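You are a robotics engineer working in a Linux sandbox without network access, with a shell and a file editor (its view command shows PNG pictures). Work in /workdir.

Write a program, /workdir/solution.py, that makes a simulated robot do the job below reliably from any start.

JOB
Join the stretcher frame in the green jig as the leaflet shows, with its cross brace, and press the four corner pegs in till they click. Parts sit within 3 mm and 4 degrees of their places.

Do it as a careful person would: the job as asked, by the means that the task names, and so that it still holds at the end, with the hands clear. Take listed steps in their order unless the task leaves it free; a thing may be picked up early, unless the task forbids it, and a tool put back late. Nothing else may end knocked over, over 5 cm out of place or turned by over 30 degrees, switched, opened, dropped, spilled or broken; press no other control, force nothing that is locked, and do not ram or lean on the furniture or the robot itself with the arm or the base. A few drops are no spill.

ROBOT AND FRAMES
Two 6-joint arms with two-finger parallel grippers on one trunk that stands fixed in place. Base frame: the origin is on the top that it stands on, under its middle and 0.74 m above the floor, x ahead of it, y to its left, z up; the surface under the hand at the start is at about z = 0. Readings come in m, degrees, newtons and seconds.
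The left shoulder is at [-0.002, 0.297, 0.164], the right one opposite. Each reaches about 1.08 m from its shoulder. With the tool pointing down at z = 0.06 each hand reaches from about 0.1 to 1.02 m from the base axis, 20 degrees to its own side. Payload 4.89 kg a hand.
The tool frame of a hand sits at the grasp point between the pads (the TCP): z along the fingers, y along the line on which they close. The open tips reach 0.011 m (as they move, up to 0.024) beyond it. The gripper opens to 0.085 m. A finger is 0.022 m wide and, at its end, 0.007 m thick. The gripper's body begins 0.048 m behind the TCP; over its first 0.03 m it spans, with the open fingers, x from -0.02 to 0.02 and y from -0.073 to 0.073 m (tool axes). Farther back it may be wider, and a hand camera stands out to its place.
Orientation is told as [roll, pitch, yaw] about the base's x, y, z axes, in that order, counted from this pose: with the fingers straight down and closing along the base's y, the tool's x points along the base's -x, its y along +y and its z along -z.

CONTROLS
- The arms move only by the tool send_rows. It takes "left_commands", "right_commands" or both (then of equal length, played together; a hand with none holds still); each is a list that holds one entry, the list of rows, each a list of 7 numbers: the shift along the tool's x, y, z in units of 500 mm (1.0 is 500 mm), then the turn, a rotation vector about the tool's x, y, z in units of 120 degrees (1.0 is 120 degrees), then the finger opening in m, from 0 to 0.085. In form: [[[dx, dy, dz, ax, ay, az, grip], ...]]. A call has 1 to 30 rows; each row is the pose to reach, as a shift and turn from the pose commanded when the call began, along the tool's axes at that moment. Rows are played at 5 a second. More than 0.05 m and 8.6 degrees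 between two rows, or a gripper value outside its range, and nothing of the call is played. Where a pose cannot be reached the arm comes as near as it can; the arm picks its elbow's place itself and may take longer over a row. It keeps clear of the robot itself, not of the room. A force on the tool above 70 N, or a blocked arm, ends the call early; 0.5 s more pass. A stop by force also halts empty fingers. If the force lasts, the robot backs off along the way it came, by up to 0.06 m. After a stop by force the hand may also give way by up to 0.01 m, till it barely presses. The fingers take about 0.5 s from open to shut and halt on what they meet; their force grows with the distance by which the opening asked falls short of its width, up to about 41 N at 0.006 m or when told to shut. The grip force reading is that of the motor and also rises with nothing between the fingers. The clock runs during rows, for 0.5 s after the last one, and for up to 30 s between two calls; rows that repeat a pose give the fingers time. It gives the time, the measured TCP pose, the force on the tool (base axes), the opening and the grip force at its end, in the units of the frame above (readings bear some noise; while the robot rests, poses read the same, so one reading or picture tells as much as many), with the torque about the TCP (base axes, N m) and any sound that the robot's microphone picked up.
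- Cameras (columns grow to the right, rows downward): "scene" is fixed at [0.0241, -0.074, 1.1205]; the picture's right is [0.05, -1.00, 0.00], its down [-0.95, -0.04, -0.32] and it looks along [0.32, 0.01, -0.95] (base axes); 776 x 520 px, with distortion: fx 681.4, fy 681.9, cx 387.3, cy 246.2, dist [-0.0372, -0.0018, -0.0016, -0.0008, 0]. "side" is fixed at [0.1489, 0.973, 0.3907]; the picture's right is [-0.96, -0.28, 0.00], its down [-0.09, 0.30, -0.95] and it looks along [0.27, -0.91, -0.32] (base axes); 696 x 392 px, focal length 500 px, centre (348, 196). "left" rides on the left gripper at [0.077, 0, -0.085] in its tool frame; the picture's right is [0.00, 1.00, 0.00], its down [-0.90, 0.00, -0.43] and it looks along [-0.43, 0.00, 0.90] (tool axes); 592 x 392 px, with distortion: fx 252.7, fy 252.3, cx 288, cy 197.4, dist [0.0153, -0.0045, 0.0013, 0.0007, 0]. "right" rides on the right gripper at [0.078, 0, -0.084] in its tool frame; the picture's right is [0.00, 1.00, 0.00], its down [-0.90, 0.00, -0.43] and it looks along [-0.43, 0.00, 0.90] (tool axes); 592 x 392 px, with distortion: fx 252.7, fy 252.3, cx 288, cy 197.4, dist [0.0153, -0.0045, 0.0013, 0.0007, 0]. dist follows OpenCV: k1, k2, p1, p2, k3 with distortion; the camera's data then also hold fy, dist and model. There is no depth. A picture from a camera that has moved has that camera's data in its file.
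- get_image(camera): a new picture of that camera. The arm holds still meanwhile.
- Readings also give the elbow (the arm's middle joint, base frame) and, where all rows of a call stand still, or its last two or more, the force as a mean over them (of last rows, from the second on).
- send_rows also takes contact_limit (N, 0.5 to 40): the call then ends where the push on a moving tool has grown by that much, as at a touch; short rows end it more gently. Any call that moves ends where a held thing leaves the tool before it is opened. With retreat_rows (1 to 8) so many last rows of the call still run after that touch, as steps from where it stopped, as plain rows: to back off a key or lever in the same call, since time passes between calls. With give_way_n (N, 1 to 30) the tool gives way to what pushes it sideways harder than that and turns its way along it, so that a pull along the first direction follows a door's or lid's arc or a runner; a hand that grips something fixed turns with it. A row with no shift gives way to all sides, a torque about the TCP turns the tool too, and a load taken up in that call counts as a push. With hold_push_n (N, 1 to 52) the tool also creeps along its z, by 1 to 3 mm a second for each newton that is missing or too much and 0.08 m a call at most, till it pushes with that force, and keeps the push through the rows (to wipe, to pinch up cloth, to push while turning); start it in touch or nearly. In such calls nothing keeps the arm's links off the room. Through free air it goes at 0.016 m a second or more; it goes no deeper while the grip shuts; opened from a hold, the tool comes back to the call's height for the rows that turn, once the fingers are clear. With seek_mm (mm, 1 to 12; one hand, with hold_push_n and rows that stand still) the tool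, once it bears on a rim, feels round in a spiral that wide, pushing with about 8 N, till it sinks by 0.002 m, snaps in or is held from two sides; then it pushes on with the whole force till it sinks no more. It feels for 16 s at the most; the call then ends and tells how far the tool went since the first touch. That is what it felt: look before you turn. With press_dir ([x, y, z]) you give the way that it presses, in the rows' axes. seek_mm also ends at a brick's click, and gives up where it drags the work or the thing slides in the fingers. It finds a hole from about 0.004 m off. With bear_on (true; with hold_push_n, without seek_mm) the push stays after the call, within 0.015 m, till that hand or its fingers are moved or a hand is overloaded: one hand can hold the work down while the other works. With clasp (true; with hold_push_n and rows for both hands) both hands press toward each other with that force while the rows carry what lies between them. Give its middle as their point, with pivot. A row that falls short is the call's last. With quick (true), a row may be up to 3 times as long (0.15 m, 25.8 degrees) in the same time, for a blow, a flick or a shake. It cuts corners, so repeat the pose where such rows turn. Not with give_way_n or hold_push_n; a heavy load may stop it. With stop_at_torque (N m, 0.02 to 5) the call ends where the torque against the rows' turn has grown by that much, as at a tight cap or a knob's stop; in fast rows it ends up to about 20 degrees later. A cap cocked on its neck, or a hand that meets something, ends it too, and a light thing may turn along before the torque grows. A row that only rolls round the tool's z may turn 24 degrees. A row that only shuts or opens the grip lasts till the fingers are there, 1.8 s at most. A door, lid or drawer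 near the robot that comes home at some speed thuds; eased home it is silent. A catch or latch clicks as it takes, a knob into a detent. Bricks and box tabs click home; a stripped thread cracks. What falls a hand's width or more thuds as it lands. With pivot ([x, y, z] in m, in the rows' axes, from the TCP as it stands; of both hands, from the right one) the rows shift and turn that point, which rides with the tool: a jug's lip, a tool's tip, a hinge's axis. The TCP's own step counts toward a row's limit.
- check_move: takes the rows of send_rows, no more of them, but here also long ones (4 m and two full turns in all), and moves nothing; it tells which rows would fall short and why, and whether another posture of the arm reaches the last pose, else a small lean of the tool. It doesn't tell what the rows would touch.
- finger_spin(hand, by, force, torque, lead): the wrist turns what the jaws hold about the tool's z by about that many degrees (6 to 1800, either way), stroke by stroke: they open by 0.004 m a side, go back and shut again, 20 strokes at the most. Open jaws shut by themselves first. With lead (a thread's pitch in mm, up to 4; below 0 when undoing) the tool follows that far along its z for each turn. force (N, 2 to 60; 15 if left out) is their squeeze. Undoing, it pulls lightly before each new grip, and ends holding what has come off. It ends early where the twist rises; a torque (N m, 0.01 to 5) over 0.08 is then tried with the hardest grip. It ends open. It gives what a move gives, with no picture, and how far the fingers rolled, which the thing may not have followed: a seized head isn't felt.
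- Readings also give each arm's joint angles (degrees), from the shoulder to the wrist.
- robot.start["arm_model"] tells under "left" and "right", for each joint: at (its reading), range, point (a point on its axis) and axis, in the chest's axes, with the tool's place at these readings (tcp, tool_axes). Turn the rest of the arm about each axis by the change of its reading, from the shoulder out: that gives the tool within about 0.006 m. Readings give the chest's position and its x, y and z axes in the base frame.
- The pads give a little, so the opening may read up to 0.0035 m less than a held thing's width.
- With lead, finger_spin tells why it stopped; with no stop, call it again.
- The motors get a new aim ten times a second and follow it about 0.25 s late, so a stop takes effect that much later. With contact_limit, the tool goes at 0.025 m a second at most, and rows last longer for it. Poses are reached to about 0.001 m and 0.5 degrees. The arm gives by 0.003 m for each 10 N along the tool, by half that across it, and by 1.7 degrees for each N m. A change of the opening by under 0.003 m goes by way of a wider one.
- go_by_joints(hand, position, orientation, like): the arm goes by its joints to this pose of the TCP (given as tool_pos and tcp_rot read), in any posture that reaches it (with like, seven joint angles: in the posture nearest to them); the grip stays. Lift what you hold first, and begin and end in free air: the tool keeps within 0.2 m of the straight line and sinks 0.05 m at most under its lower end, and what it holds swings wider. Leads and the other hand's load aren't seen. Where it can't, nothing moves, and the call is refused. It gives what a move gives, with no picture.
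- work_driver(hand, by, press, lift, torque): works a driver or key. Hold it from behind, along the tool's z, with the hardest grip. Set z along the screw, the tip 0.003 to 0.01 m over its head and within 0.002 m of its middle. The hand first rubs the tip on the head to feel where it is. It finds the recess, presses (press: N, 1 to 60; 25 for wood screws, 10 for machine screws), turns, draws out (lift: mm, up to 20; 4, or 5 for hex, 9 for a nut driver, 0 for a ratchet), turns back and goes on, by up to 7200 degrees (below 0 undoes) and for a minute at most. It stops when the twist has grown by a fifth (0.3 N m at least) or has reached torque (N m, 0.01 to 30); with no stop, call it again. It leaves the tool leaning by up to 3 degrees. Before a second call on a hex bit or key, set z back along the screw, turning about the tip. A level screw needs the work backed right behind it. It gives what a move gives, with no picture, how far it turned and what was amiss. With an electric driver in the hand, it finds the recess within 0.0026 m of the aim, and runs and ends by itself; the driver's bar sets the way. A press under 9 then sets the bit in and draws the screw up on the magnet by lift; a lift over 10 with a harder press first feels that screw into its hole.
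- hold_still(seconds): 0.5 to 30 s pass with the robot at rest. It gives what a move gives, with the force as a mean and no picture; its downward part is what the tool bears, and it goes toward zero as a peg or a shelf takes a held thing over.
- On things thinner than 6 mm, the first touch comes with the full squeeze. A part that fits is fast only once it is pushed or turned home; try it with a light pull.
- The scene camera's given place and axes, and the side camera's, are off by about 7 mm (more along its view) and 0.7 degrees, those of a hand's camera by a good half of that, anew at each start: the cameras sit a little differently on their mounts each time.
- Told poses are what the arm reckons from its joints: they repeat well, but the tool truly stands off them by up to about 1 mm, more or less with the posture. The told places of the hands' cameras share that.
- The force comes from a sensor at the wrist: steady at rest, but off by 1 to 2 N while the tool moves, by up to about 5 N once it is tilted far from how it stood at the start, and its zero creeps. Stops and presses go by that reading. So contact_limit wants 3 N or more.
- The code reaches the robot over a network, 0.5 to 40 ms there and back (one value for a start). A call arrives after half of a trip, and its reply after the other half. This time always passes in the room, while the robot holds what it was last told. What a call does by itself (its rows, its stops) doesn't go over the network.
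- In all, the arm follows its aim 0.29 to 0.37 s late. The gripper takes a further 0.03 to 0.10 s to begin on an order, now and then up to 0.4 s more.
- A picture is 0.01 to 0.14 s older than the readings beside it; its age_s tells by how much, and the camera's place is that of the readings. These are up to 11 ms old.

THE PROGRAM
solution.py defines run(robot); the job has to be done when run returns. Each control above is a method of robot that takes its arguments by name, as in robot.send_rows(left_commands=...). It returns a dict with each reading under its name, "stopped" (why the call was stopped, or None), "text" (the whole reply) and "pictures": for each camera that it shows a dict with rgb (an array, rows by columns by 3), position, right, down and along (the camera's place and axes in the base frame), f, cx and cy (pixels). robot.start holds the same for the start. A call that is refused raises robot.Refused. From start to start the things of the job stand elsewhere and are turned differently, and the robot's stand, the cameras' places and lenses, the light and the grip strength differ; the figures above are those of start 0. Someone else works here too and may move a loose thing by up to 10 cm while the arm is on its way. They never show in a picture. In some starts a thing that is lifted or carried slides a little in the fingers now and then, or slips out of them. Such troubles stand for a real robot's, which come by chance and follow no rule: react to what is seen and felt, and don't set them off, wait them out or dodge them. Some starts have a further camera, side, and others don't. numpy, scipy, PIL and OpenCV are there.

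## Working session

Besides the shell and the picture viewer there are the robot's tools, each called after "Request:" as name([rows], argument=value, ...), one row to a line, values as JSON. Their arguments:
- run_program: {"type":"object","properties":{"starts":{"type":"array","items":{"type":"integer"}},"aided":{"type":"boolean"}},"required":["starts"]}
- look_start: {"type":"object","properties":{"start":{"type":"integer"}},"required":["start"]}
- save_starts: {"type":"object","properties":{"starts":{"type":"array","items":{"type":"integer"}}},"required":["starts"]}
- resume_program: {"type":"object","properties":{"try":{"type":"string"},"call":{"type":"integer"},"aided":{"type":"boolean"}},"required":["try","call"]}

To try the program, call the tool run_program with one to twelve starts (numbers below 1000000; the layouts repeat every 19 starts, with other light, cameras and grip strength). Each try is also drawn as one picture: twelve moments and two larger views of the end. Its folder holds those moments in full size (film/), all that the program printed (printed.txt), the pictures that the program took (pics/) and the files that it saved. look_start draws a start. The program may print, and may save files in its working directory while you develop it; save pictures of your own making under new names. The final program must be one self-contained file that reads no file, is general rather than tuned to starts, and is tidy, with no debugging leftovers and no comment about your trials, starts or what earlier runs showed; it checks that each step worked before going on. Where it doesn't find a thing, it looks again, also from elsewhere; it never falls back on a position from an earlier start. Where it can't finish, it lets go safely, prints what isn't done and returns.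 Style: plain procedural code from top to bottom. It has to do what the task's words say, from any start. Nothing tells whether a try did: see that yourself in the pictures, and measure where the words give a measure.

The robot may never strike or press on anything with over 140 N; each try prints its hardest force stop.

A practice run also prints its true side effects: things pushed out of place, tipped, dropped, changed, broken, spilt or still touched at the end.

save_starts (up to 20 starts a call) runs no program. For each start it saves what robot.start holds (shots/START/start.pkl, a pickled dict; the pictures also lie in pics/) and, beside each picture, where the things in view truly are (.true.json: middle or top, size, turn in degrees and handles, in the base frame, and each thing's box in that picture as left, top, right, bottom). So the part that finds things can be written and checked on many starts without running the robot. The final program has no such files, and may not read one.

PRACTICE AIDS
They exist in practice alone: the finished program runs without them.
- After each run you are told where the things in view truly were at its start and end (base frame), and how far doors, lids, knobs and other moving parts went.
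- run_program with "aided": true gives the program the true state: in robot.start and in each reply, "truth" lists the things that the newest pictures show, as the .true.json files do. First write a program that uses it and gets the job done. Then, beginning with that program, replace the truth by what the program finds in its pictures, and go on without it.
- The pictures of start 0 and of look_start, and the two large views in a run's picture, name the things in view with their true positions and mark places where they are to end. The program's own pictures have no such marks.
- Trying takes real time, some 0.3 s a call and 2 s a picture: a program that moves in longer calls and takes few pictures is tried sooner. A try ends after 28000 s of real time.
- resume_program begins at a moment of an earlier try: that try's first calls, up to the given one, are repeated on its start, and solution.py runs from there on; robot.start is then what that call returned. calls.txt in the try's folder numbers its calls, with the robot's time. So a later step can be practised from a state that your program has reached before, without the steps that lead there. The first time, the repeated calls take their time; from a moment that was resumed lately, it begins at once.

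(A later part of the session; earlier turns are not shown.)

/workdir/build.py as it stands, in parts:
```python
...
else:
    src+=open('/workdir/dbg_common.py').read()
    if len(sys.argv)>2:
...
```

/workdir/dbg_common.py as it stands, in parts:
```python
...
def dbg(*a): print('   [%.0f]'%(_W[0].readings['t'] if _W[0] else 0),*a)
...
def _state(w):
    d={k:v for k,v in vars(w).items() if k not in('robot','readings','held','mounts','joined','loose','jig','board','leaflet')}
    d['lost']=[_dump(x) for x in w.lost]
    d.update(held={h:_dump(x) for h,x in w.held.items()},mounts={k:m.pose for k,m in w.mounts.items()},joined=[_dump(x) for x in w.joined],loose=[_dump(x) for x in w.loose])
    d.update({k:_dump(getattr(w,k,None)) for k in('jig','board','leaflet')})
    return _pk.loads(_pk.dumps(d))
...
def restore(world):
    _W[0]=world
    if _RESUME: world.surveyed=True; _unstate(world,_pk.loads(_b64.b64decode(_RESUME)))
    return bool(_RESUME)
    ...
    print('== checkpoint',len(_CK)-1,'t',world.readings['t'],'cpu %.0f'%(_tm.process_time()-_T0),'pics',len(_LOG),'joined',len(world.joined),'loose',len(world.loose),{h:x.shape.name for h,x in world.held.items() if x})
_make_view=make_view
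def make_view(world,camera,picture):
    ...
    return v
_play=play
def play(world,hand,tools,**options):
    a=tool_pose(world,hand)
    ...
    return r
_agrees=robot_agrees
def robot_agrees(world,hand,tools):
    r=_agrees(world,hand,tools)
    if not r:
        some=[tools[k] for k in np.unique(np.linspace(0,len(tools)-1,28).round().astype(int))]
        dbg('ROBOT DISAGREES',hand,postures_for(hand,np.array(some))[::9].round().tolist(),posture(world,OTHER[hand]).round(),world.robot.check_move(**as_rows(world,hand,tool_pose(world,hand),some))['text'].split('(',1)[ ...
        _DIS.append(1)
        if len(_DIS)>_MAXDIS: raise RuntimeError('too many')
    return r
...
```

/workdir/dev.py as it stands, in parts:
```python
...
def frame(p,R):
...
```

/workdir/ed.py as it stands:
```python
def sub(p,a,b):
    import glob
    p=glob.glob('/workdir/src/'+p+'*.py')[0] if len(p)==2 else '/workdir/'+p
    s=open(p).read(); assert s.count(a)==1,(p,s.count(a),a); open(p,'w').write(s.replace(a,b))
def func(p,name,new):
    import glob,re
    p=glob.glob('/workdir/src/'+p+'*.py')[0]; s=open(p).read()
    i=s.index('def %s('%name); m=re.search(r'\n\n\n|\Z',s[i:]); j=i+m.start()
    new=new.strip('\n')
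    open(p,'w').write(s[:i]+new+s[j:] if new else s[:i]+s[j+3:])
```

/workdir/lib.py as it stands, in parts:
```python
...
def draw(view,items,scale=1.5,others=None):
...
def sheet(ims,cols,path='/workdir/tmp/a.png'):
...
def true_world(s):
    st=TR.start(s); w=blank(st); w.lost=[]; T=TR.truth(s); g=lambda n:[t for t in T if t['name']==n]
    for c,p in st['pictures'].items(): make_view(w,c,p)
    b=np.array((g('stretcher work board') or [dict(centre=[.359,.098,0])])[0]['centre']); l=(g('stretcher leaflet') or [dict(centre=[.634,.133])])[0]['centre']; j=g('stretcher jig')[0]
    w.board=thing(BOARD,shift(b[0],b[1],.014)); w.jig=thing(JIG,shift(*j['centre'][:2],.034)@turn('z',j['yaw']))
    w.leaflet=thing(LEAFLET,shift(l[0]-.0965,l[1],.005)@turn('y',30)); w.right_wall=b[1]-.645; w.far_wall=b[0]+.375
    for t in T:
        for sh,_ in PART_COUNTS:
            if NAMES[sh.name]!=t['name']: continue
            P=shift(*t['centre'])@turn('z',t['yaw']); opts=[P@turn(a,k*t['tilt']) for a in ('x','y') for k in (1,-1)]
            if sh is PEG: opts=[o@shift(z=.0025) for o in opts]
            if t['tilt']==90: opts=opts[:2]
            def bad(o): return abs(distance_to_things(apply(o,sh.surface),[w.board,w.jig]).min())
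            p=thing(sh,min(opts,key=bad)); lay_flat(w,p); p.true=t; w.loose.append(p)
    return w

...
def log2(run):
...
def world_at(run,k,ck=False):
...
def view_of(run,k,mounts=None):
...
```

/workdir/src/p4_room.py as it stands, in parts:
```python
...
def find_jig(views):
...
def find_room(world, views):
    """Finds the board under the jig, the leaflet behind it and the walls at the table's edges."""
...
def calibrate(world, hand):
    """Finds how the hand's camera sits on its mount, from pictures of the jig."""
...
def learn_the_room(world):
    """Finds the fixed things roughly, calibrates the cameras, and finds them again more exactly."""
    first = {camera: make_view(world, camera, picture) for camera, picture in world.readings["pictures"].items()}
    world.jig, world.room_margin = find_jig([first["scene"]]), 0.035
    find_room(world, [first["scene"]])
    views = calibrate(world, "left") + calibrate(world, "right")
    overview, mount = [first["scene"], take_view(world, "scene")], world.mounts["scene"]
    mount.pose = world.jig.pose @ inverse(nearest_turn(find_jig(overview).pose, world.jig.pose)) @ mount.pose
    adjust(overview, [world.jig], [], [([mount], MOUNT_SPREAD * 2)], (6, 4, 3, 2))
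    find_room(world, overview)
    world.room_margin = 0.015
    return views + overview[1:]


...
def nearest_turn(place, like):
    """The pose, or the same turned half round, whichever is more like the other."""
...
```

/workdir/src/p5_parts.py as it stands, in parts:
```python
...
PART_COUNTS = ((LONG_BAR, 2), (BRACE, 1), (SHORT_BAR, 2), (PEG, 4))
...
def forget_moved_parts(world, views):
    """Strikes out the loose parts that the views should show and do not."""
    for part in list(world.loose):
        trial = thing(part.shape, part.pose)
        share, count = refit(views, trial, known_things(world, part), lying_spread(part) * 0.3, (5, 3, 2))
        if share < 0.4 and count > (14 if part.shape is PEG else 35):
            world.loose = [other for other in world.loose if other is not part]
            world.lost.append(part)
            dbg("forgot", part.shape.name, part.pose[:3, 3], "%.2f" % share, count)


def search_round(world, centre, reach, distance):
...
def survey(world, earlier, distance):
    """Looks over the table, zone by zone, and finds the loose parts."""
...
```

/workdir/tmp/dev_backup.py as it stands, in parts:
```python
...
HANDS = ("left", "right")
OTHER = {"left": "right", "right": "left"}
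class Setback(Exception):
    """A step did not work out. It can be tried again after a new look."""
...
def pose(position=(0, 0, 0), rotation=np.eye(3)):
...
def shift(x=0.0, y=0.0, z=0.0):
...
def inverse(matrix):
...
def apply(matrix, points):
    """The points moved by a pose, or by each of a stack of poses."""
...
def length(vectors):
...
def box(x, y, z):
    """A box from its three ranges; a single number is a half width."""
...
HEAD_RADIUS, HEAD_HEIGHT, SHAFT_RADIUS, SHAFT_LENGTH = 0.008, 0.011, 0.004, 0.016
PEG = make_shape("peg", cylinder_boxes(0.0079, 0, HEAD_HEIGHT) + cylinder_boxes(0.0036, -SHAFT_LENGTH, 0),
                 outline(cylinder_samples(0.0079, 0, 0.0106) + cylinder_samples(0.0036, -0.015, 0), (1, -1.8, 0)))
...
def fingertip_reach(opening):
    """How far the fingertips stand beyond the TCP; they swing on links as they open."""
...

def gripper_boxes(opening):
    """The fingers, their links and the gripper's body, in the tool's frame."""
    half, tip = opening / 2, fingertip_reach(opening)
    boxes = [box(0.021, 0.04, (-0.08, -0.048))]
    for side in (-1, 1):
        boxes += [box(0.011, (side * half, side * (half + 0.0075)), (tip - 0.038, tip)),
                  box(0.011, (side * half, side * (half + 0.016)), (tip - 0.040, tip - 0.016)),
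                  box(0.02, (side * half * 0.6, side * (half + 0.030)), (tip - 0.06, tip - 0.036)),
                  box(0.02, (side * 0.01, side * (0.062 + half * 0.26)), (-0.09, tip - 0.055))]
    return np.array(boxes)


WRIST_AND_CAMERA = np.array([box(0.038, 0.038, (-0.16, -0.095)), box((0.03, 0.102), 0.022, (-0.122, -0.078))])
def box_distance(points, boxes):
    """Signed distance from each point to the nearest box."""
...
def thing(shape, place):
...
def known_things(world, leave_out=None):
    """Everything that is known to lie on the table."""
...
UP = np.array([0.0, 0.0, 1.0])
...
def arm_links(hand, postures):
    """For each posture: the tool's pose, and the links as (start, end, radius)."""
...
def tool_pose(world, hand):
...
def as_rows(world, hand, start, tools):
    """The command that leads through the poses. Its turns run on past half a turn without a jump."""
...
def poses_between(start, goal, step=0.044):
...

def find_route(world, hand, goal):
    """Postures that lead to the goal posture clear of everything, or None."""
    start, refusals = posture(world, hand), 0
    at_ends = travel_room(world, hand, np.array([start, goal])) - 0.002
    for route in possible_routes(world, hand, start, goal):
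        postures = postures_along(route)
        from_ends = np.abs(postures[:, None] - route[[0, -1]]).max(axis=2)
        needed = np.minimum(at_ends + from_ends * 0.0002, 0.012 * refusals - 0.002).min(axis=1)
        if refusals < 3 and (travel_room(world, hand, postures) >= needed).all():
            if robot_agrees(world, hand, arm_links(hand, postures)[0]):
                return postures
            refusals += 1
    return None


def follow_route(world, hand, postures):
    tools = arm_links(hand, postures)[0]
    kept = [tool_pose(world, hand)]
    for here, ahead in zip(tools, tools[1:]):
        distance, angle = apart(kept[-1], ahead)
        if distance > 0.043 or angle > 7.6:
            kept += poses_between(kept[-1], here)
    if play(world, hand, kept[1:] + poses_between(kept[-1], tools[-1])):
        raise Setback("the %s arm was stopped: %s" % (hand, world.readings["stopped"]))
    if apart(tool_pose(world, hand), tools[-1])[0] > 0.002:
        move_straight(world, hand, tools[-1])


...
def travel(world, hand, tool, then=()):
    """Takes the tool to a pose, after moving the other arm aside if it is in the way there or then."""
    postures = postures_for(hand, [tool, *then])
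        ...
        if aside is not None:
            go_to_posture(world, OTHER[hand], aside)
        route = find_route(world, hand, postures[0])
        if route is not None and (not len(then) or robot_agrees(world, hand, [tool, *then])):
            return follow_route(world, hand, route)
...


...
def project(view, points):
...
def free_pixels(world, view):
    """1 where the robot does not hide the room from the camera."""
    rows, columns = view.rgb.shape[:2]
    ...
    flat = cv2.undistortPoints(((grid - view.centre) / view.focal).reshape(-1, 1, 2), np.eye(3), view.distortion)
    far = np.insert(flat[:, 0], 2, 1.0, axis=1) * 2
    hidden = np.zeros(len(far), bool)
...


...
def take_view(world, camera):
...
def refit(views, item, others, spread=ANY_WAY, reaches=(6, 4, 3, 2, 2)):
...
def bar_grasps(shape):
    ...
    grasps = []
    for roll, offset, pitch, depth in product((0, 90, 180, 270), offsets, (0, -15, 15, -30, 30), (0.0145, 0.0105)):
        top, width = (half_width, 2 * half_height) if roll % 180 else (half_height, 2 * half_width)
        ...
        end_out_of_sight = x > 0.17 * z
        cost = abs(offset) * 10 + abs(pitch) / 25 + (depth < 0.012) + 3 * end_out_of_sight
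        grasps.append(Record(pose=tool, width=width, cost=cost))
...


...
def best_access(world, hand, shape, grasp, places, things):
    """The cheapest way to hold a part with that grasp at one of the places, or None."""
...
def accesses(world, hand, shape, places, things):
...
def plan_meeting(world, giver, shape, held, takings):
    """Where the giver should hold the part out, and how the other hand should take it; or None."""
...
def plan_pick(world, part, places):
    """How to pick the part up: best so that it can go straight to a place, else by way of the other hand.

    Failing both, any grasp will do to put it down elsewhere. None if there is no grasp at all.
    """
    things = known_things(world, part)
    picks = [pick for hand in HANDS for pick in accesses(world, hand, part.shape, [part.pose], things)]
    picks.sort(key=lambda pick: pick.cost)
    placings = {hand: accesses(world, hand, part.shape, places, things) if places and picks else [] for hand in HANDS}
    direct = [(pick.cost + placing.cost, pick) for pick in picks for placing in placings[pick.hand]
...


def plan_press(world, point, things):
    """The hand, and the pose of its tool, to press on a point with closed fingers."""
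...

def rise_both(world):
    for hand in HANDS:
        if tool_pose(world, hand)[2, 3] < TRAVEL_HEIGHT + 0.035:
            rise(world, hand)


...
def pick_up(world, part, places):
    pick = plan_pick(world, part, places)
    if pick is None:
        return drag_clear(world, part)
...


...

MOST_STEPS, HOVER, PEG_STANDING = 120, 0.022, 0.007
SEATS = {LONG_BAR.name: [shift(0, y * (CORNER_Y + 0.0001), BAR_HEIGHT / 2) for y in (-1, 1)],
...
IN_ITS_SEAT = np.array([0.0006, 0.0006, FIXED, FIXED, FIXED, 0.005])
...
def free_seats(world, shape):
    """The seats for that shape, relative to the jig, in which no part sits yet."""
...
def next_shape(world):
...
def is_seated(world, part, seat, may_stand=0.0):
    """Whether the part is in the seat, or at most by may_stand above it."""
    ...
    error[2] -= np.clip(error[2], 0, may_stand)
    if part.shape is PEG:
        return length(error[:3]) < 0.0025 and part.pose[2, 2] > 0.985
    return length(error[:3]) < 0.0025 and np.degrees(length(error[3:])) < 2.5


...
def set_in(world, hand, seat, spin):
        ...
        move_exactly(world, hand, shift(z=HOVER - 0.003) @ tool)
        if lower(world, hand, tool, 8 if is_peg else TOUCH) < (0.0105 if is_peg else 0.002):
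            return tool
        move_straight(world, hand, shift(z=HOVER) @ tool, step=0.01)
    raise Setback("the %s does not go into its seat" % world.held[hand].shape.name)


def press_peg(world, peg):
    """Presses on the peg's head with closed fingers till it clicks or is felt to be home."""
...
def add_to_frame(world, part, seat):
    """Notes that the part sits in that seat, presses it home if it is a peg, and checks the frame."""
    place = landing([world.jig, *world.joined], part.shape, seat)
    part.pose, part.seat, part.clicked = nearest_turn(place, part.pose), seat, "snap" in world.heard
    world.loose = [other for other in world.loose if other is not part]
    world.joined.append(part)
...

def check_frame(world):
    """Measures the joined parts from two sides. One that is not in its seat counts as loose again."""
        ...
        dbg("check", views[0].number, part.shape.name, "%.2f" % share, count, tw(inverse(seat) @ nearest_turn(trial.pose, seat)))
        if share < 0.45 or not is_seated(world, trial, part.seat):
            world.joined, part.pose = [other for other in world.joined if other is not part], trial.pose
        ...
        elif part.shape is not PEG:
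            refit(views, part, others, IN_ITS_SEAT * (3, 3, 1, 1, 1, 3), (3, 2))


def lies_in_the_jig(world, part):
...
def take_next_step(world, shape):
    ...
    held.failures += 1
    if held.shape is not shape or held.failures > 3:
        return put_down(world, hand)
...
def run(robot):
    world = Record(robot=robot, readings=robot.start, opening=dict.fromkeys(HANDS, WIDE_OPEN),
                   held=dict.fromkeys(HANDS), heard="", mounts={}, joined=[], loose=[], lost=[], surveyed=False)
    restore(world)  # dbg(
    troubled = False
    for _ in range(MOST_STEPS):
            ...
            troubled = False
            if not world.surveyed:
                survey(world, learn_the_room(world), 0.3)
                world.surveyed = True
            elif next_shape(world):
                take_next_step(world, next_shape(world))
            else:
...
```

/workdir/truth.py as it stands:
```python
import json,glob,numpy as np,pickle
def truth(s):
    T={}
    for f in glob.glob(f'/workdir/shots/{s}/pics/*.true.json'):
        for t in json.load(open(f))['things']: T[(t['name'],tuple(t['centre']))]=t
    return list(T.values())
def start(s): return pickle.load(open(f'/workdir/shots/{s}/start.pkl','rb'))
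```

View /workdir/tmp/a.png

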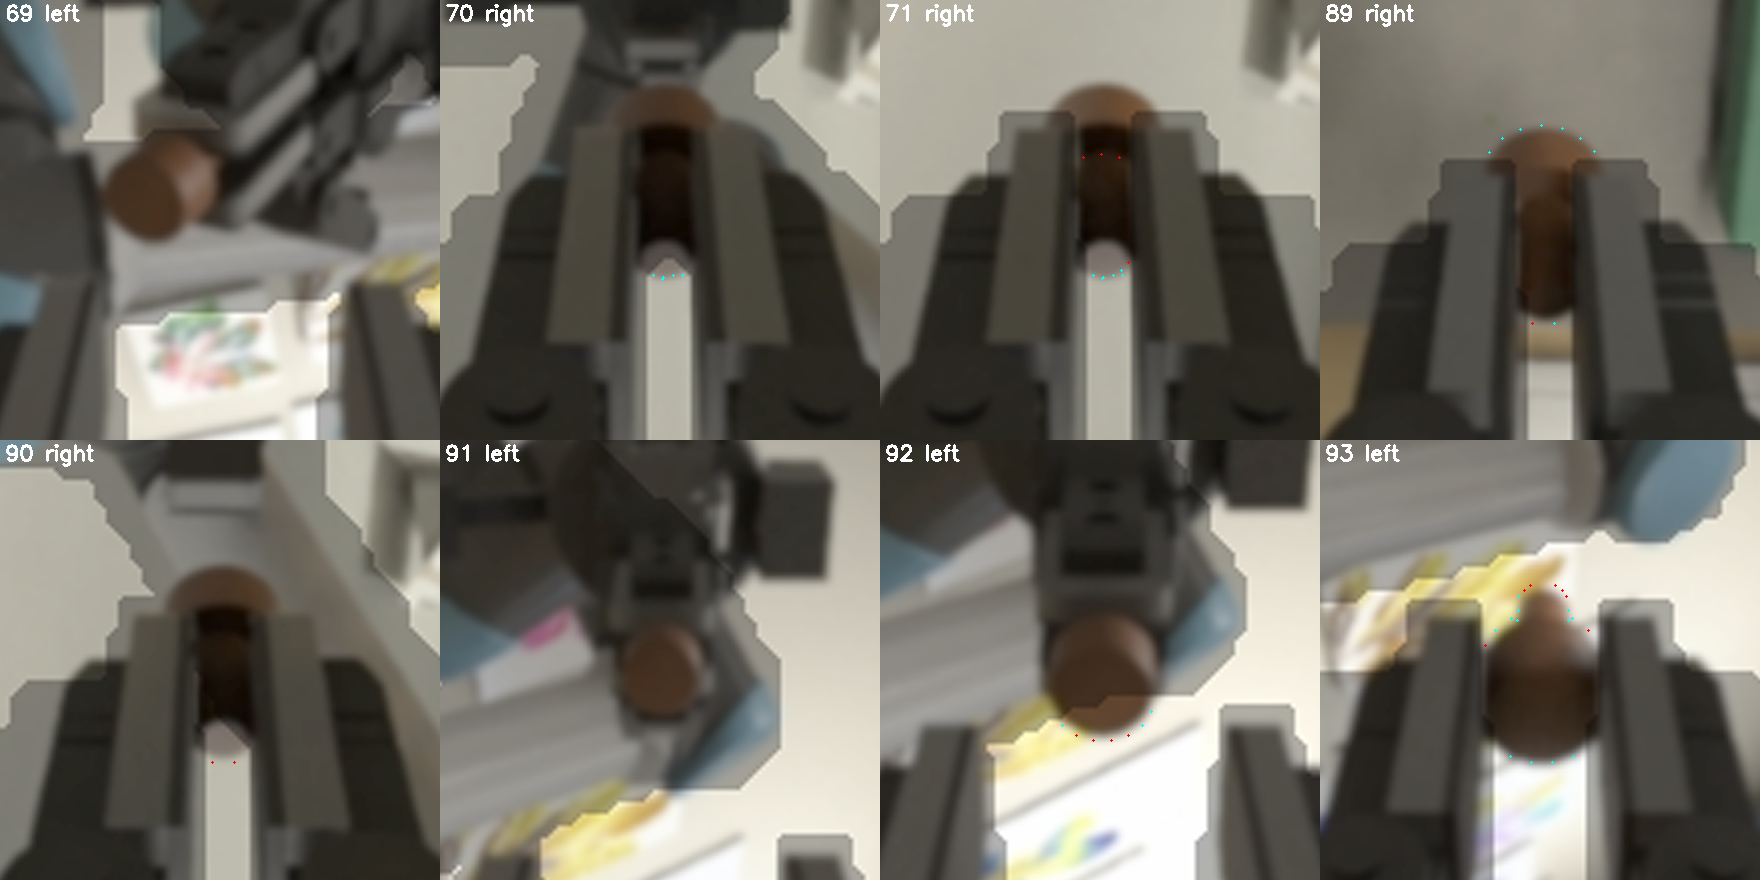

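```bash
cd /workdir && cat > tmp/q.py <<'E'
from lib import *
import os
best=[]
for run in sorted(os.listdir('runs')):
    if not os.path.exists('runs/%s/log2.pkl'%run): continue
    try: L=log2(run)[0]
    except Exception as e: continue
    for k,l in enumerate(L):
        try: w=world_at(run,k)
        except Exception: continue
        if l['cam'] not in w.mounts or 'side' not in w.mounts or l['cam']=='side': continue
        cam=(tool_pose(w,l['cam']) if l['cam'] in HANDS else np.eye(4))@w.mounts[l['cam']].pose
        for dz in (0,0.3):
            loc=apply(inverse(cam),w.mounts['side'].pose[:3,3]-dz*UP)
            if loc[2]>0.05 and abs(loc[0])<1.1*loc[2] and abs(loc[1])<0.72*loc[2] and l['cam']!='scene': best.append((dz,round(length(loc),2),run,k))
best.sort(); print(best[:10])
ims=[]
for dz,d,run,k in best[:4]:
    v=view_of(run,k); im=draw(v,[],1.3); p=project(v,world_at(run,k).mounts['side'].pose[None,:3,3])[0]*1.3
    cv2.circle(im,tuple(p.astype(int).tolist()),25,(0,0,255),1); ims.append(im)
sheet(ims,2)
for s in range(19):
    P=TR.start(s)['pictures']; print(s,P['scene']['position'],P.get('side',{}).get('position'))
E
python tmp/q.py
```

```text
[(0, np.float64(0.94), '012_start0', 6), (0, np.float64(0.94), '013_start12', 67), (0, np.float64(0.94), '013_start12', 90), (0, np.float64(0.99), '013_start12', 70), (0, np.float64(0.99), '013_start12', 71), (0, np.float64(1.13), '009_start0', 7), (0, np.float64(1.26), '011_start0', 38), (0.3, np.float64(0.66), '013_start12', 35), (0.3, np.float64(0.76), '013_start3', 13), (0.3, np.float64(0.84), '011_start0', 13)]
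0 [ 0.0241 -0.074   1.1205] [0.1489 0.973  0.3907]
1 [ 0.3305 -0.0075  1.1545] [-0.3731  0.9916  0.9643]
2 [ 0.0254 -0.0906  1.1302] [0.0656 0.8686 0.5735]
3 [-0.0064  0.2532  1.1263] [0.266  1.0128 0.5317]
4 [0.139  0.0816 1.123 ] [-0.1794  0.8567  0.475 ]
5 [-0.0069 -0.1239  1.1339] [0.1835 1.0392 0.4062]
6 [-0.0394 -0.0473  1.1449] [0.2    1.3873 0.5909]
7 [ 0.019  -0.1161  1.1098] [0.3611 1.0352 0.4895]
8 [-0.0356  0.1192  1.0493] [-0.122   0.7809  0.4728]
9 [ 0.0342 -0.0709  1.071 ] [0.57   0.9558 0.3553]
10 [0.0653 0.0908 1.0683] [0.0825 0.9002 0.4638]
11 [-0.0635 -0.0757  1.1185] [-0.0033  0.9632  0.5554]
12 [ 0.1485 -0.0232  1.1389] [0.0422 0.7785 0.4496]
13 [ 0.0399 -0.1869  1.0787] [0.3669 0.9875 0.5138]
14 [ 0.0342 -0.1917  1.0633] [0.3684 0.975  0.4286]
15 [-0.0235  0.0412  1.1426] [0.3224 1.0559 0.3955]
16 [-0.0048 -0.1852  1.0878] [0.2913 1.0169 0.3976]
17 [ 0.0928 -0.0834  1.0932] [0.1564 0.9688 0.5053]
18 [-0.0115 -0.1405  1.1133] [-0.1154  0.9246  0.5273]
```

View /workdir/tmp/a.png

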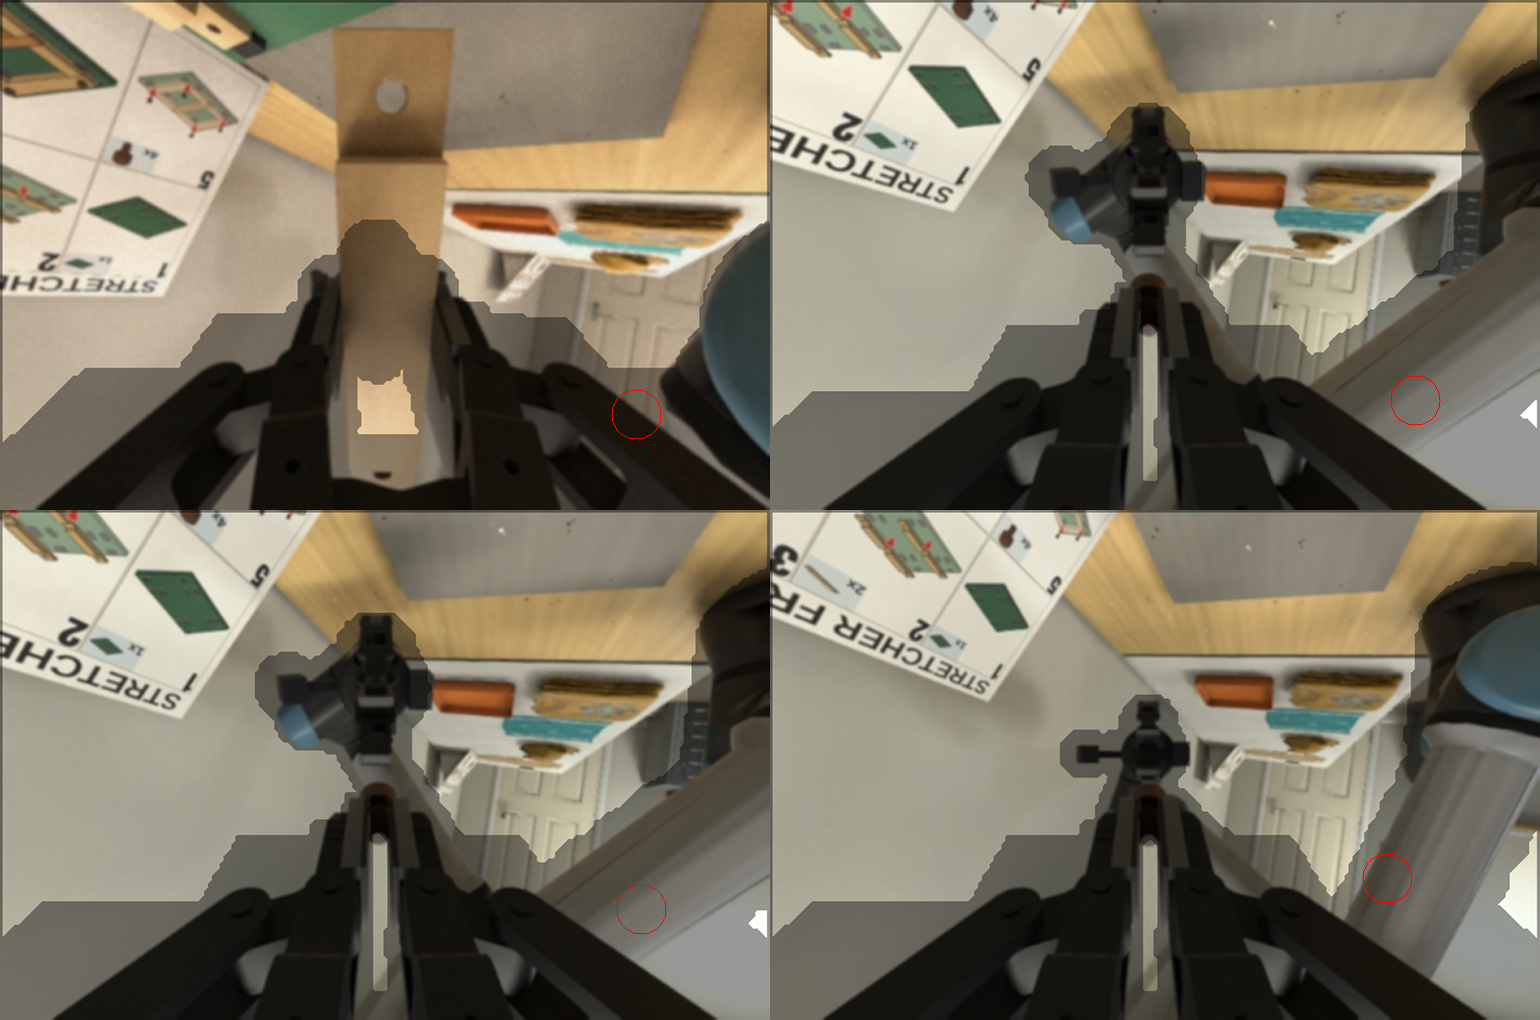

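```bash
cd /workdir && python - <<'E'
from ed import *
func('p1','gripper_boxes','''
def gripper_boxes(opening):
    """The fingers, their links and the gripper's body, in the tool's frame."""
    half, tip = opening / 2, fingertip_reach(opening)
    boxes = [box(0.021, 0.04, (-0.08, -0.048))]
    for side in (-1, 1):
        boxes += [box(half_x, (side * half, side * (half + thickness)), (tip - 0.04, tip - back))
                  for half_x, thickness, back in ((0.011, 0.0075, 0), (0.0075, 0.0145, 0.006), (0.008, 0.021, 0.014))]
        boxes += [box(0.02, (side * half * 0.6, side * (half + 0.032)), (tip - 0.06, tip - 0.036)),
                  box(0.02, (side * 0.01, side * (0.062 + half * 0.26)), (-0.09, tip - 0.055))]
    return np.array(boxes)
''')
sub('p3','''    """1 where the robot does not hide the room from the camera."""''','''    """1 where the robot does not hide the room from the camera or, if a part is held, what is close by."""''')
sub('p3',"far = np.insert(flat[:, 0], 2, 1.0, axis=1) * 2","far = np.insert(flat[:, 0], 2, 1.0, axis=1) * (0.17 if any(world.held.values()) else 2)")
func('p2','robot_agrees','''
def robot_agrees(world, hand, tools, then):
    """Whether the robot's own check finds that the tool can pass through the poses, and then through some more."""
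    some = [tools[k] for k in np.unique(np.linspace(0, len(tools) - 1, 26).round().astype(int))]
    try:
        reply = world.robot.check_move(**as_rows(world, hand, tool_pose(world, hand), [*some, *then]))
    except world.robot.Refused:
        return True
    return "would fall short" not in reply["text"]
''')
sub('p2','def find_route(world, hand, goal):','def find_route(world, hand, goal, then=()):')
sub('p2','robot_agrees(world, hand, arm_links(hand, postures)[0]):','robot_agrees(world, hand, arm_links(hand, postures)[0], then):')
sub('p2','''        route = find_route(world, hand, postures[0])
        if route is not None and (not len(then) or robot_agrees(world, hand, [tool, *then])):''','''        route = find_route(world, hand, postures[0], then)
        if route is not None:''')
sub('p2','''    if play(world, hand, kept[1:] + poses_between(kept[-1], tools[-1])):
''','''    if play(world, hand, kept[1:] + poses_between(kept[-1], tools[-1])):
        world.room_margin += 0.01 * ("blocked" in world.readings["stopped"])
''')
sub('dbg_common.py','''def robot_agrees(world,hand,tools):
    r=_agrees(world,hand,tools)
    if not r:
        some=[tools[k] for k in np.unique(np.linspace(0,len(tools)-1,28).round().astype(int))]''','''def robot_agrees(world,hand,tools,then):
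    r=_agrees(world,hand,tools,then)
    if not r:
        some=[tools[k] for k in np.unique(np.linspace(0,len(tools)-1,26).round().astype(int))]+list(then)''')
sub('dbg_common.py',"dbg('ROBOT DISAGREES',hand,","dbg('ROBOT DISAGREES',hand,len(some),len(then),")
sub('dbg_common.py',"if k not in('robot','readings',","if k not in('robot','calibration','readings',")
sub('dbg_common.py',"if _RESUME: world.surveyed=True;","if _RESUME: world.surveyed=True; world.calibration=[1];")
sub('p4','''    first = {camera: make_view(world, camera, picture) for camera, picture in world.readings["pictures"].items()}
    world.jig, world.room_margin = find_jig([first["scene"]]), 0.035
    find_room(world, [first["scene"]])
    views = calibrate(world, "left") + calibrate(world, "right")
    overview, mount = [first["scene"], take_view(world, "scene")], world.mounts["scene"]
''','''    overview, mount = [take_view(world, "scene")], world.mounts["scene"]
    world.jig = find_jig(overview)
    find_room(world, overview)
    views = calibrate(world, "left") + calibrate(world, "right")
    overview.append(take_view(world, "scene"))
''')
sub('p4',"    world.room_margin = 0.015\n","    world.room_margin -= 0.02\n")
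func('p3','make_view','''
def carrier_pose(world, camera):
    return tool_pose(world, camera) if camera in HANDS else np.eye(4)


def told_mount(world, camera):
    """The camera's pose on what carries it, as the robot tells it at the start."""
    picture = world.robot.start["pictures"][camera]
    axes = Rotation.from_matrix(np.transpose([picture[key] for key in ("right", "down", "along")]))
    return Record(pose=inverse(carrier_pose(world, camera)) @ pose(picture["position"], axes.as_matrix()))


def make_view(world, camera, picture):
    view = Record(camera=camera, pose=carrier_pose(world, camera), mount=world.mounts[camera], edges=None,
                  rgb=cv2.GaussianBlur(np.asarray(picture["rgb"], np.float32), (0, 0), 0.8),
                  focal=np.array([picture["f"], picture.get("fy", picture["f"])]),
                  centre=np.array([picture["cx"], picture["cy"]]),
                  distortion=np.array(picture.get("dist", [0.0] * 4)[:4], float))
    view.free = free_pixels(world, view)
    return view
''')
sub('p8','''                   held=dict.fromkeys(HANDS), heard="", mounts={}, joined=[], loose=[], lost=[], surveyed=False)
    restore(world)  # dbg(
''','''                   held=dict.fromkeys(HANDS), heard="", joined=[], loose=[], lost=[], room_margin=0.035,
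                   calibration=[], surveyed=False, frame_in_doubt=False)
    world.mounts = {camera: told_mount(world, camera) for camera in (*HANDS, "scene") if camera in robot.start.get("pictures", ())}
    restore(world)  # dbg(
''')
sub('p8','''            if not world.surveyed:
                survey(world, learn_the_room(world), 0.3)
                world.surveyed = True
''','''            if not world.calibration:
                world.calibration = learn_the_room(world)
            elif not world.surveyed:
                survey(world, world.calibration, 0.3)
                world.surveyed = True
''')
sub('p8',"(0.0105 if is_peg else 0.002)","(0.0105 if is_peg else 0.0035)")
sub('p7',"    pick = plan_pick(world, part, places)\n","    pick = plan_pick(world, part, places) if part.tries % 4 else None\n")
sub('p6','''    picks.sort(key=lambda pick: pick.cost)
    placings''','''    for pick, chance in zip(picks, np.random.default_rng(part.tries).random(len(picks))):
        pick.cost += chance * (part.tries - 1) * 2
    picks.sort(key=lambda pick: pick.cost)
    placings''')
sub('p6','''    Failing both, any grasp will do to put it down elsewhere. None if there is no grasp at all.
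''','''    Failing both, any grasp will do to put it down elsewhere. None if there is no grasp at all.
    The more tries have failed, the more freely another grasp is chosen.
''')
sub('p7','''            world.lost.append(part)
            print("The %s has left the fingers." % part.shape.name)
''','''            world.lost.append(part)
            world.frame_in_doubt = bool(world.joined)
            print("The %s has left the fingers." % part.shape.name)
''')
sub('p8','''    raise Setback("the %s does not go into its seat" % world.held[hand].shape.name)
''','''    world.frame_in_doubt, world.held[hand].failures = True, MOST_FAILURES
    raise Setback("the %s does not go into its seat" % world.held[hand].shape.name)
''')
sub('p8',"MOST_STEPS, HOVER, PEG_STANDING = 120, 0.022, 0.007","MOST_STEPS, MOST_FAILURES, HOVER, PEG_STANDING = 120, 3, 0.022, 0.007")
sub('p8',"held.failures > 3:","held.failures > MOST_FAILURES:")
sub('p8','''    if part.shape is PEG:
        press_peg(world, part)
    check_frame(world)
''','''    world.frame_in_doubt = True
    part.home = part.shape is not PEG or press_peg(world, part)
''')
sub('p8','''    part.pose, part.seat, part.clicked = nearest_turn(place, part.pose), seat, "snap" in world.heard
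''','''    part.pose, part.seat = nearest_turn(place, part.pose), seat
    part.clicked, part.home = part.shape is PEG and "snap" in world.heard, part.shape is not PEG
''')
sub('p8','''    rise_both(world)
    world.frame_in_doubt = True
    part.home = part.shape is not PEG or press_peg(world, part)
''','''    world.frame_in_doubt = True
    rise_both(world)
    part.home = part.home or press_peg(world, part)
''')
sub('p8','"""Notes that the part sits in that seat, presses it home if it is a peg, and checks the frame."""','"""Notes that the part sits in that seat, and presses it home if it is a peg."""')
sub('p8','''def check_frame(world):''','''def is_pinned(world, part):
    """Whether a peg has clicked home at the part."""
    return any(peg.clicked and box_distance(apply(inverse(part.pose), peg.pose[:3, 3]), part.shape.bounds[None]) < 0.005
               for peg in world.joined)


def check_frame(world):''')
sub('p8',"        if share < 0.45 or not is_seated(world, trial, part.seat):","        if not (is_pinned(world, part) or part.home and share > 0.45 and is_seated(world, trial, part.seat)):")
sub('p8','''            refit(views, part, others, IN_ITS_SEAT * (3, 3, 1, 1, 1, 3), (3, 2))
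''','''            refit(views, part, others, IN_ITS_SEAT * (3, 3, 1, 1, 1, 3), (3, 2))
    world.frame_in_doubt = False
''')
sub('p8','''            elif next_shape(world):
''','''            elif world.frame_in_doubt and not any(world.held.values()):
                check_frame(world)
            elif next_shape(world):
''')
sub('lib.py',"    for c,p in st['pictures'].items(): make_view(w,c,p)\n","    w.robot=Record(start=st); w.mounts={c:told_mount(w,c) for c in st['pictures']}\n")
sub('lib.py',"w.right_wall=b[1]-.645","w.right_wall=b[1]-.635")
E
cat t_plan.py; python build.py
```

```text
from lib import *
import sys
for s in map(int,sys.argv[1:]):
    w=true_world(s); J=w.jig.pose; print('start',s)
    pl={'long bar':[J@shift(0,y*CORNER_Y,.009) for y in (1,-1)],'cross brace':[J@shift(0,0,.009)@turn('z',90)],'short bar':[J@shift(x*CORNER_X,0,.009)@turn('z',90) for x in (1,-1)],
        'peg':[J@shift(x*CORNER_X,y*CORNER_Y,.018) for x in (1,-1) for y in (1,-1)]}
    for sh,n in PART_COUNTS:
        for p in loose_of(w,sh):
            t0=time.time(); places=pl[sh.name]
            try:
                k=plan_pick(w,p,places); things=known_things(w,p)
                a=best_access(w,k.hand,sh,k.grasp,places,things)
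                if a: msg='direct %.1f'%a.cost; i=a.place
                else:
                    tk=accesses(w,OTHER[k.hand],sh,places,things); m=plan_meeting(w,k.hand,sh,k.grasp,tk); i=tk[0].place
                    msg='MEET %.1f %s %s %s'%(m.cost,m.pose[:3,3].round(2),postures_for(k.hand,m.pose@k.grasp.pose)[0].round(),postures_for(OTHER[k.hand],m.pose@m.taken)[0].round())
                T=k.pose@k.grasp.pose
                print('  ',sh.name,p.true['centre'],p.true['tilt'],k.hand,'cost %.1f tilt %.0f open %.0f'%(k.cost,np.degrees(np.arccos(-T[2,2].clip(-1,1))),(k.opening-k.grasp.width)*500),msg,'%.1fs'%(time.time()-t0))
            except Setback as e: print('  FAIL',sh.name,p.true,e); i=0
            w.loose=[q for q in w.loose if q is not p]; w.joined.append(thing(sh,places.pop(i)))
1958 lines
```

```bash
cd /workdir && python - <<'E'
from ed import *
sub('p8',''' for camera in (*HANDS, "scene") if camera in robot.start.get("pictures", ())}''',''' for camera in (*HANDS, "scene")}''')
sub('dbg_common.py','_play=play\n','''_told=told_mount
def told_mount(world,camera): return None if _RESUME else _told(world,camera)
_play=play
''')
E
cat > t_plan.py <<'E'
from lib import *
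import sys
for s in map(int,sys.argv[1:]):
    w=true_world(s); J=w.jig.pose; print('start',s,'board y',w.board.pose[1,3])
    for sh,n in PART_COUNTS:
        for p in sorted([p for p in w.loose if p.shape is sh],key=lambda p:length(p.pose[:3,3]-J[:3,3])):
            t0=time.time(); seats=free_seats(w,sh); places=[J@x@shift(z=PEG_STANDING*(sh is PEG)) for x in seats]; p.tries=1; i=0
            k=plan_pick(w,p,places); things=known_things(w,p)
            if k is None: print('   DRAG',sh.name,p.true['centre'],p.true['tilt'])
            else:
                a=best_access(w,k.hand,sh,k.grasp,places,things)
                if a: msg='direct %.1f'%a.cost; i=a.place
                else:
                    tk=accesses(w,OTHER[k.hand],sh,places,things); m=plan_meeting(w,k.hand,sh,k.grasp,tk)
                    if m: i=tk[0].place; msg='MEET %.1f %s'%(m.cost,m.pose[:3,3].round(2))
                    else: msg='PUTDOWN (takings %d)'%len(tk)
                T=k.pose@k.grasp.pose
                if not a or k.cost>2.5 or a.cost>2.5: print('  ',sh.name,p.true['centre'],p.true['tilt'],k.hand,'cost %.1f tilt %.0f open %.0f'%(k.cost,np.degrees(np.arccos(-T[2,2].clip(-1,1))),(k.opening-k.grasp.width)*500),msg,'%.1fs'%(time.time()-t0))
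            w.loose=[q for q in w.loose if q is not p]; j=thing(sh,J@seats[i]); j.seat=seats[i]; w.joined.append(j)
            if sh is PEG:
                try: plan_press(w,apply(j.pose,(0,0,HEAD_HEIGHT)),known_things(w,j))
                except Setback: print('   NO PRESS',j.pose[:3,3])
E
(python t_plan.py 0 1 2 3 4 5 6 7 8 > tmp/pl1.txt 2>&1 &) ; python t_plan.py 9 10 11 12 13 14 15 16 17 18 > tmp/pl2.txt 2>&1; sleep 5; cat tmp/pl1.txt tmp/pl2.txt
```

```text
start 0 board y 0.048
   cross brace [0.428, 0.478, 0.011] 90 left cost 0.6 tilt 0 open 7 MEET 3.2 [0.25 0.02 0.19] 4.7s
start 1 board y 0.098
   long bar [0.241, 0.311, 0.023] 0 right cost 3.1 tilt 0 open 7 direct 0.6 2.8s
   peg [0.186, -0.342, 0.014] 0 left cost 2.7 tilt 20 open 7 direct 1.7 1.2s
start 2 board y 0.048
   peg [0.344, -0.364, 0.014] 180 right cost 1.2 tilt 0 open 7 MEET 3.9 [0.38 0.12 0.31] 4.6s
start 3 board y 0.098
   DRAG long bar [0.35, 0.524, 0.009] 0
   short bar [0.194, -0.319, 0.009] 0 left cost 3.3 tilt 0 open 7 direct 0.1 2.2s
   peg [0.342, -0.347, 0.008] 90 right cost 0.9 tilt 0 open 7 MEET 3.2 [0.3  0.07 0.15] 3.1s
start 4 board y 0.098
   peg [0.134, -0.281, 0.014] 0 left cost 2.9 tilt 0 open 7 direct 0.0 3.9s
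   peg [0.187, -0.311, 0.014] 0 left cost 2.9 tilt 0 open 7 direct 0.1 2.5s
start 5 board y 0.048
   DRAG short bar [0.359, -0.154, 0.023] 0
   peg [0.139, -0.309, 0.008] 90 left cost 4.9 tilt 12 open 7 MEET 2.8 [ 0.2  -0.05  0.17] 7.3s
start 6 board y 0.098
   long bar [0.309, 0.3, 0.023] 0 right cost 2.9 tilt 0 open 3 direct 0.6 3.0s
start 7 board y 0.098
start 8 board y 0.048
start 9 board y 0.098
   DRAG cross brace [0.301, 0.514, 0.009] 0
   peg [0.291, -0.336, 0.014] 180 left cost 1.0 tilt 0 open 7 MEET 3.6 [0.31 0.28 0.21] 7.2s
start 10 board y 0.098
start 11 board y 0.098
   short bar [0.214, -0.321, 0.02] 9 left cost 3.4 tilt 9 open 7 direct 0.1 2.2s
start 12 board y -0.052
   DRAG short bar [0.518, -0.472, 0.016] 41
   peg [0.144, -0.128, 0.014] 180 right cost 0.2 tilt 0 open 7 MEET 4.0 [0.38 0.02 0.31] 9.8s
start 13 board y 0.098
   peg [0.093, -0.194, 0.008] 90 left cost 2.6 tilt 0 open 7 MEET 3.5 [0.3  0.07 0.16] 6.5s
   peg [0.122, -0.275, 0.014] 0 left cost 2.9 tilt 0 open 7 direct 0.1 2.2s
start 14 board y 0.098
   short bar [0.121, -0.088, 0.009] 0 left cost 3.1 tilt 15 open 7 direct 1.9 2.4s
start 15 board y 0.098
   long bar [0.309, 0.3, 0.023] 0 right cost 3.1 tilt 0 open 7 direct 1.6 2.9s
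   cross brace [0.249, 0.551, 0.009] 180 left cost 1.2 tilt 15 open 7 MEET 5.4 [ 0.19 -0.05  0.26] 4.1s
start 16 board y 0.098
   DRAG cross brace [0.315, 0.517, 0.009] 0
start 17 board y 0.098
   cross brace [0.41, 0.501, 0.022] 19 left cost 2.8 tilt 24 open 7 direct 1.3 2.6s
start 18 board y 0.098
   cross brace [0.372, 0.526, 0.011] 90 left cost 1.2 tilt 0 open 7 MEET 4.3 [0.32 0.19 0.2 ] 4.9s
```

```bash
cd /workdir && python - <<'E'
from ed import *
sub('p6',"(0.0145, 0.0105)","(0.0145, 0.0085)")
sub('p6',"+ (depth < 0.012) +","+ 1.5 * (depth < 0.012) +")
import truth as TR
for t in TR.truth(5): print(t['name'],t['centre'],t['yaw'],t['tilt'])
E
(python t_plan.py 3 5 > tmp/pl1.txt 2>&1 &) ; python t_plan.py 9 16 12 > tmp/pl2.txt 2>&1; sleep 5; cat tmp/pl1.txt tmp/pl2.txt; python build.py
```

```text
stretcher jig [0.293, 0.002, 0.028] 179.0 0
long stretcher bar [0.359, 0.25, 0.023] 0.0 0
short stretcher bar [0.359, -0.154, 0.023] 0.0 0
long stretcher bar [0.256, 0.322, 0.023] -176.0 0
short stretcher bar [0.491, -0.382, 0.009] -176.0 0
cross brace [0.401, 0.457, 0.021] -52.0 12
corner peg [0.229, -0.403, 0.014] 83.0 0
corner peg [0.198, -0.148, 0.014] 76.0 0
corner peg [0.139, -0.309, 0.008] 27.0 90
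corner peg [0.512, -0.31, 0.028] -42.0 0
stretcher leaflet [0.631, 0.029, 0.133] -90.0 0
stretcher work board [0.359, 0.048, 0.016] -90.0 0
start 3 board y 0.098
   long bar [0.35, 0.524, 0.009] 0 left cost 5.0 tilt 0 open 3 direct 2.0 2.0s
   short bar [0.194, -0.319, 0.009] 0 left cost 3.3 tilt 0 open 7 direct 0.1 2.2s
   peg [0.342, -0.347, 0.008] 90 right cost 0.9 tilt 0 open 7 MEET 3.2 [0.3  0.07 0.15] 2.9s
start 5 board y 0.048
   DRAG short bar [0.359, -0.154, 0.023] 0
   peg [0.139, -0.309, 0.008] 90 left cost 4.9 tilt 12 open 7 MEET 2.8 [ 0.2  -0.05  0.17] 6.6s
start 9 board y 0.098
   DRAG cross brace [0.301, 0.514, 0.009] 0
   peg [0.291, -0.336, 0.014] 180 left cost 1.0 tilt 0 open 7 MEET 3.6 [0.31 0.28 0.21] 7.1s
start 16 board y 0.098
   DRAG cross brace [0.315, 0.517, 0.009] 0
start 12 board y -0.052
   DRAG short bar [0.518, -0.472, 0.016] 41
   peg [0.144, -0.128, 0.014] 180 right cost 0.2 tilt 0 open 7 MEET 4.0 [0.38 0.02 0.31] 7.7s
1960 lines
```

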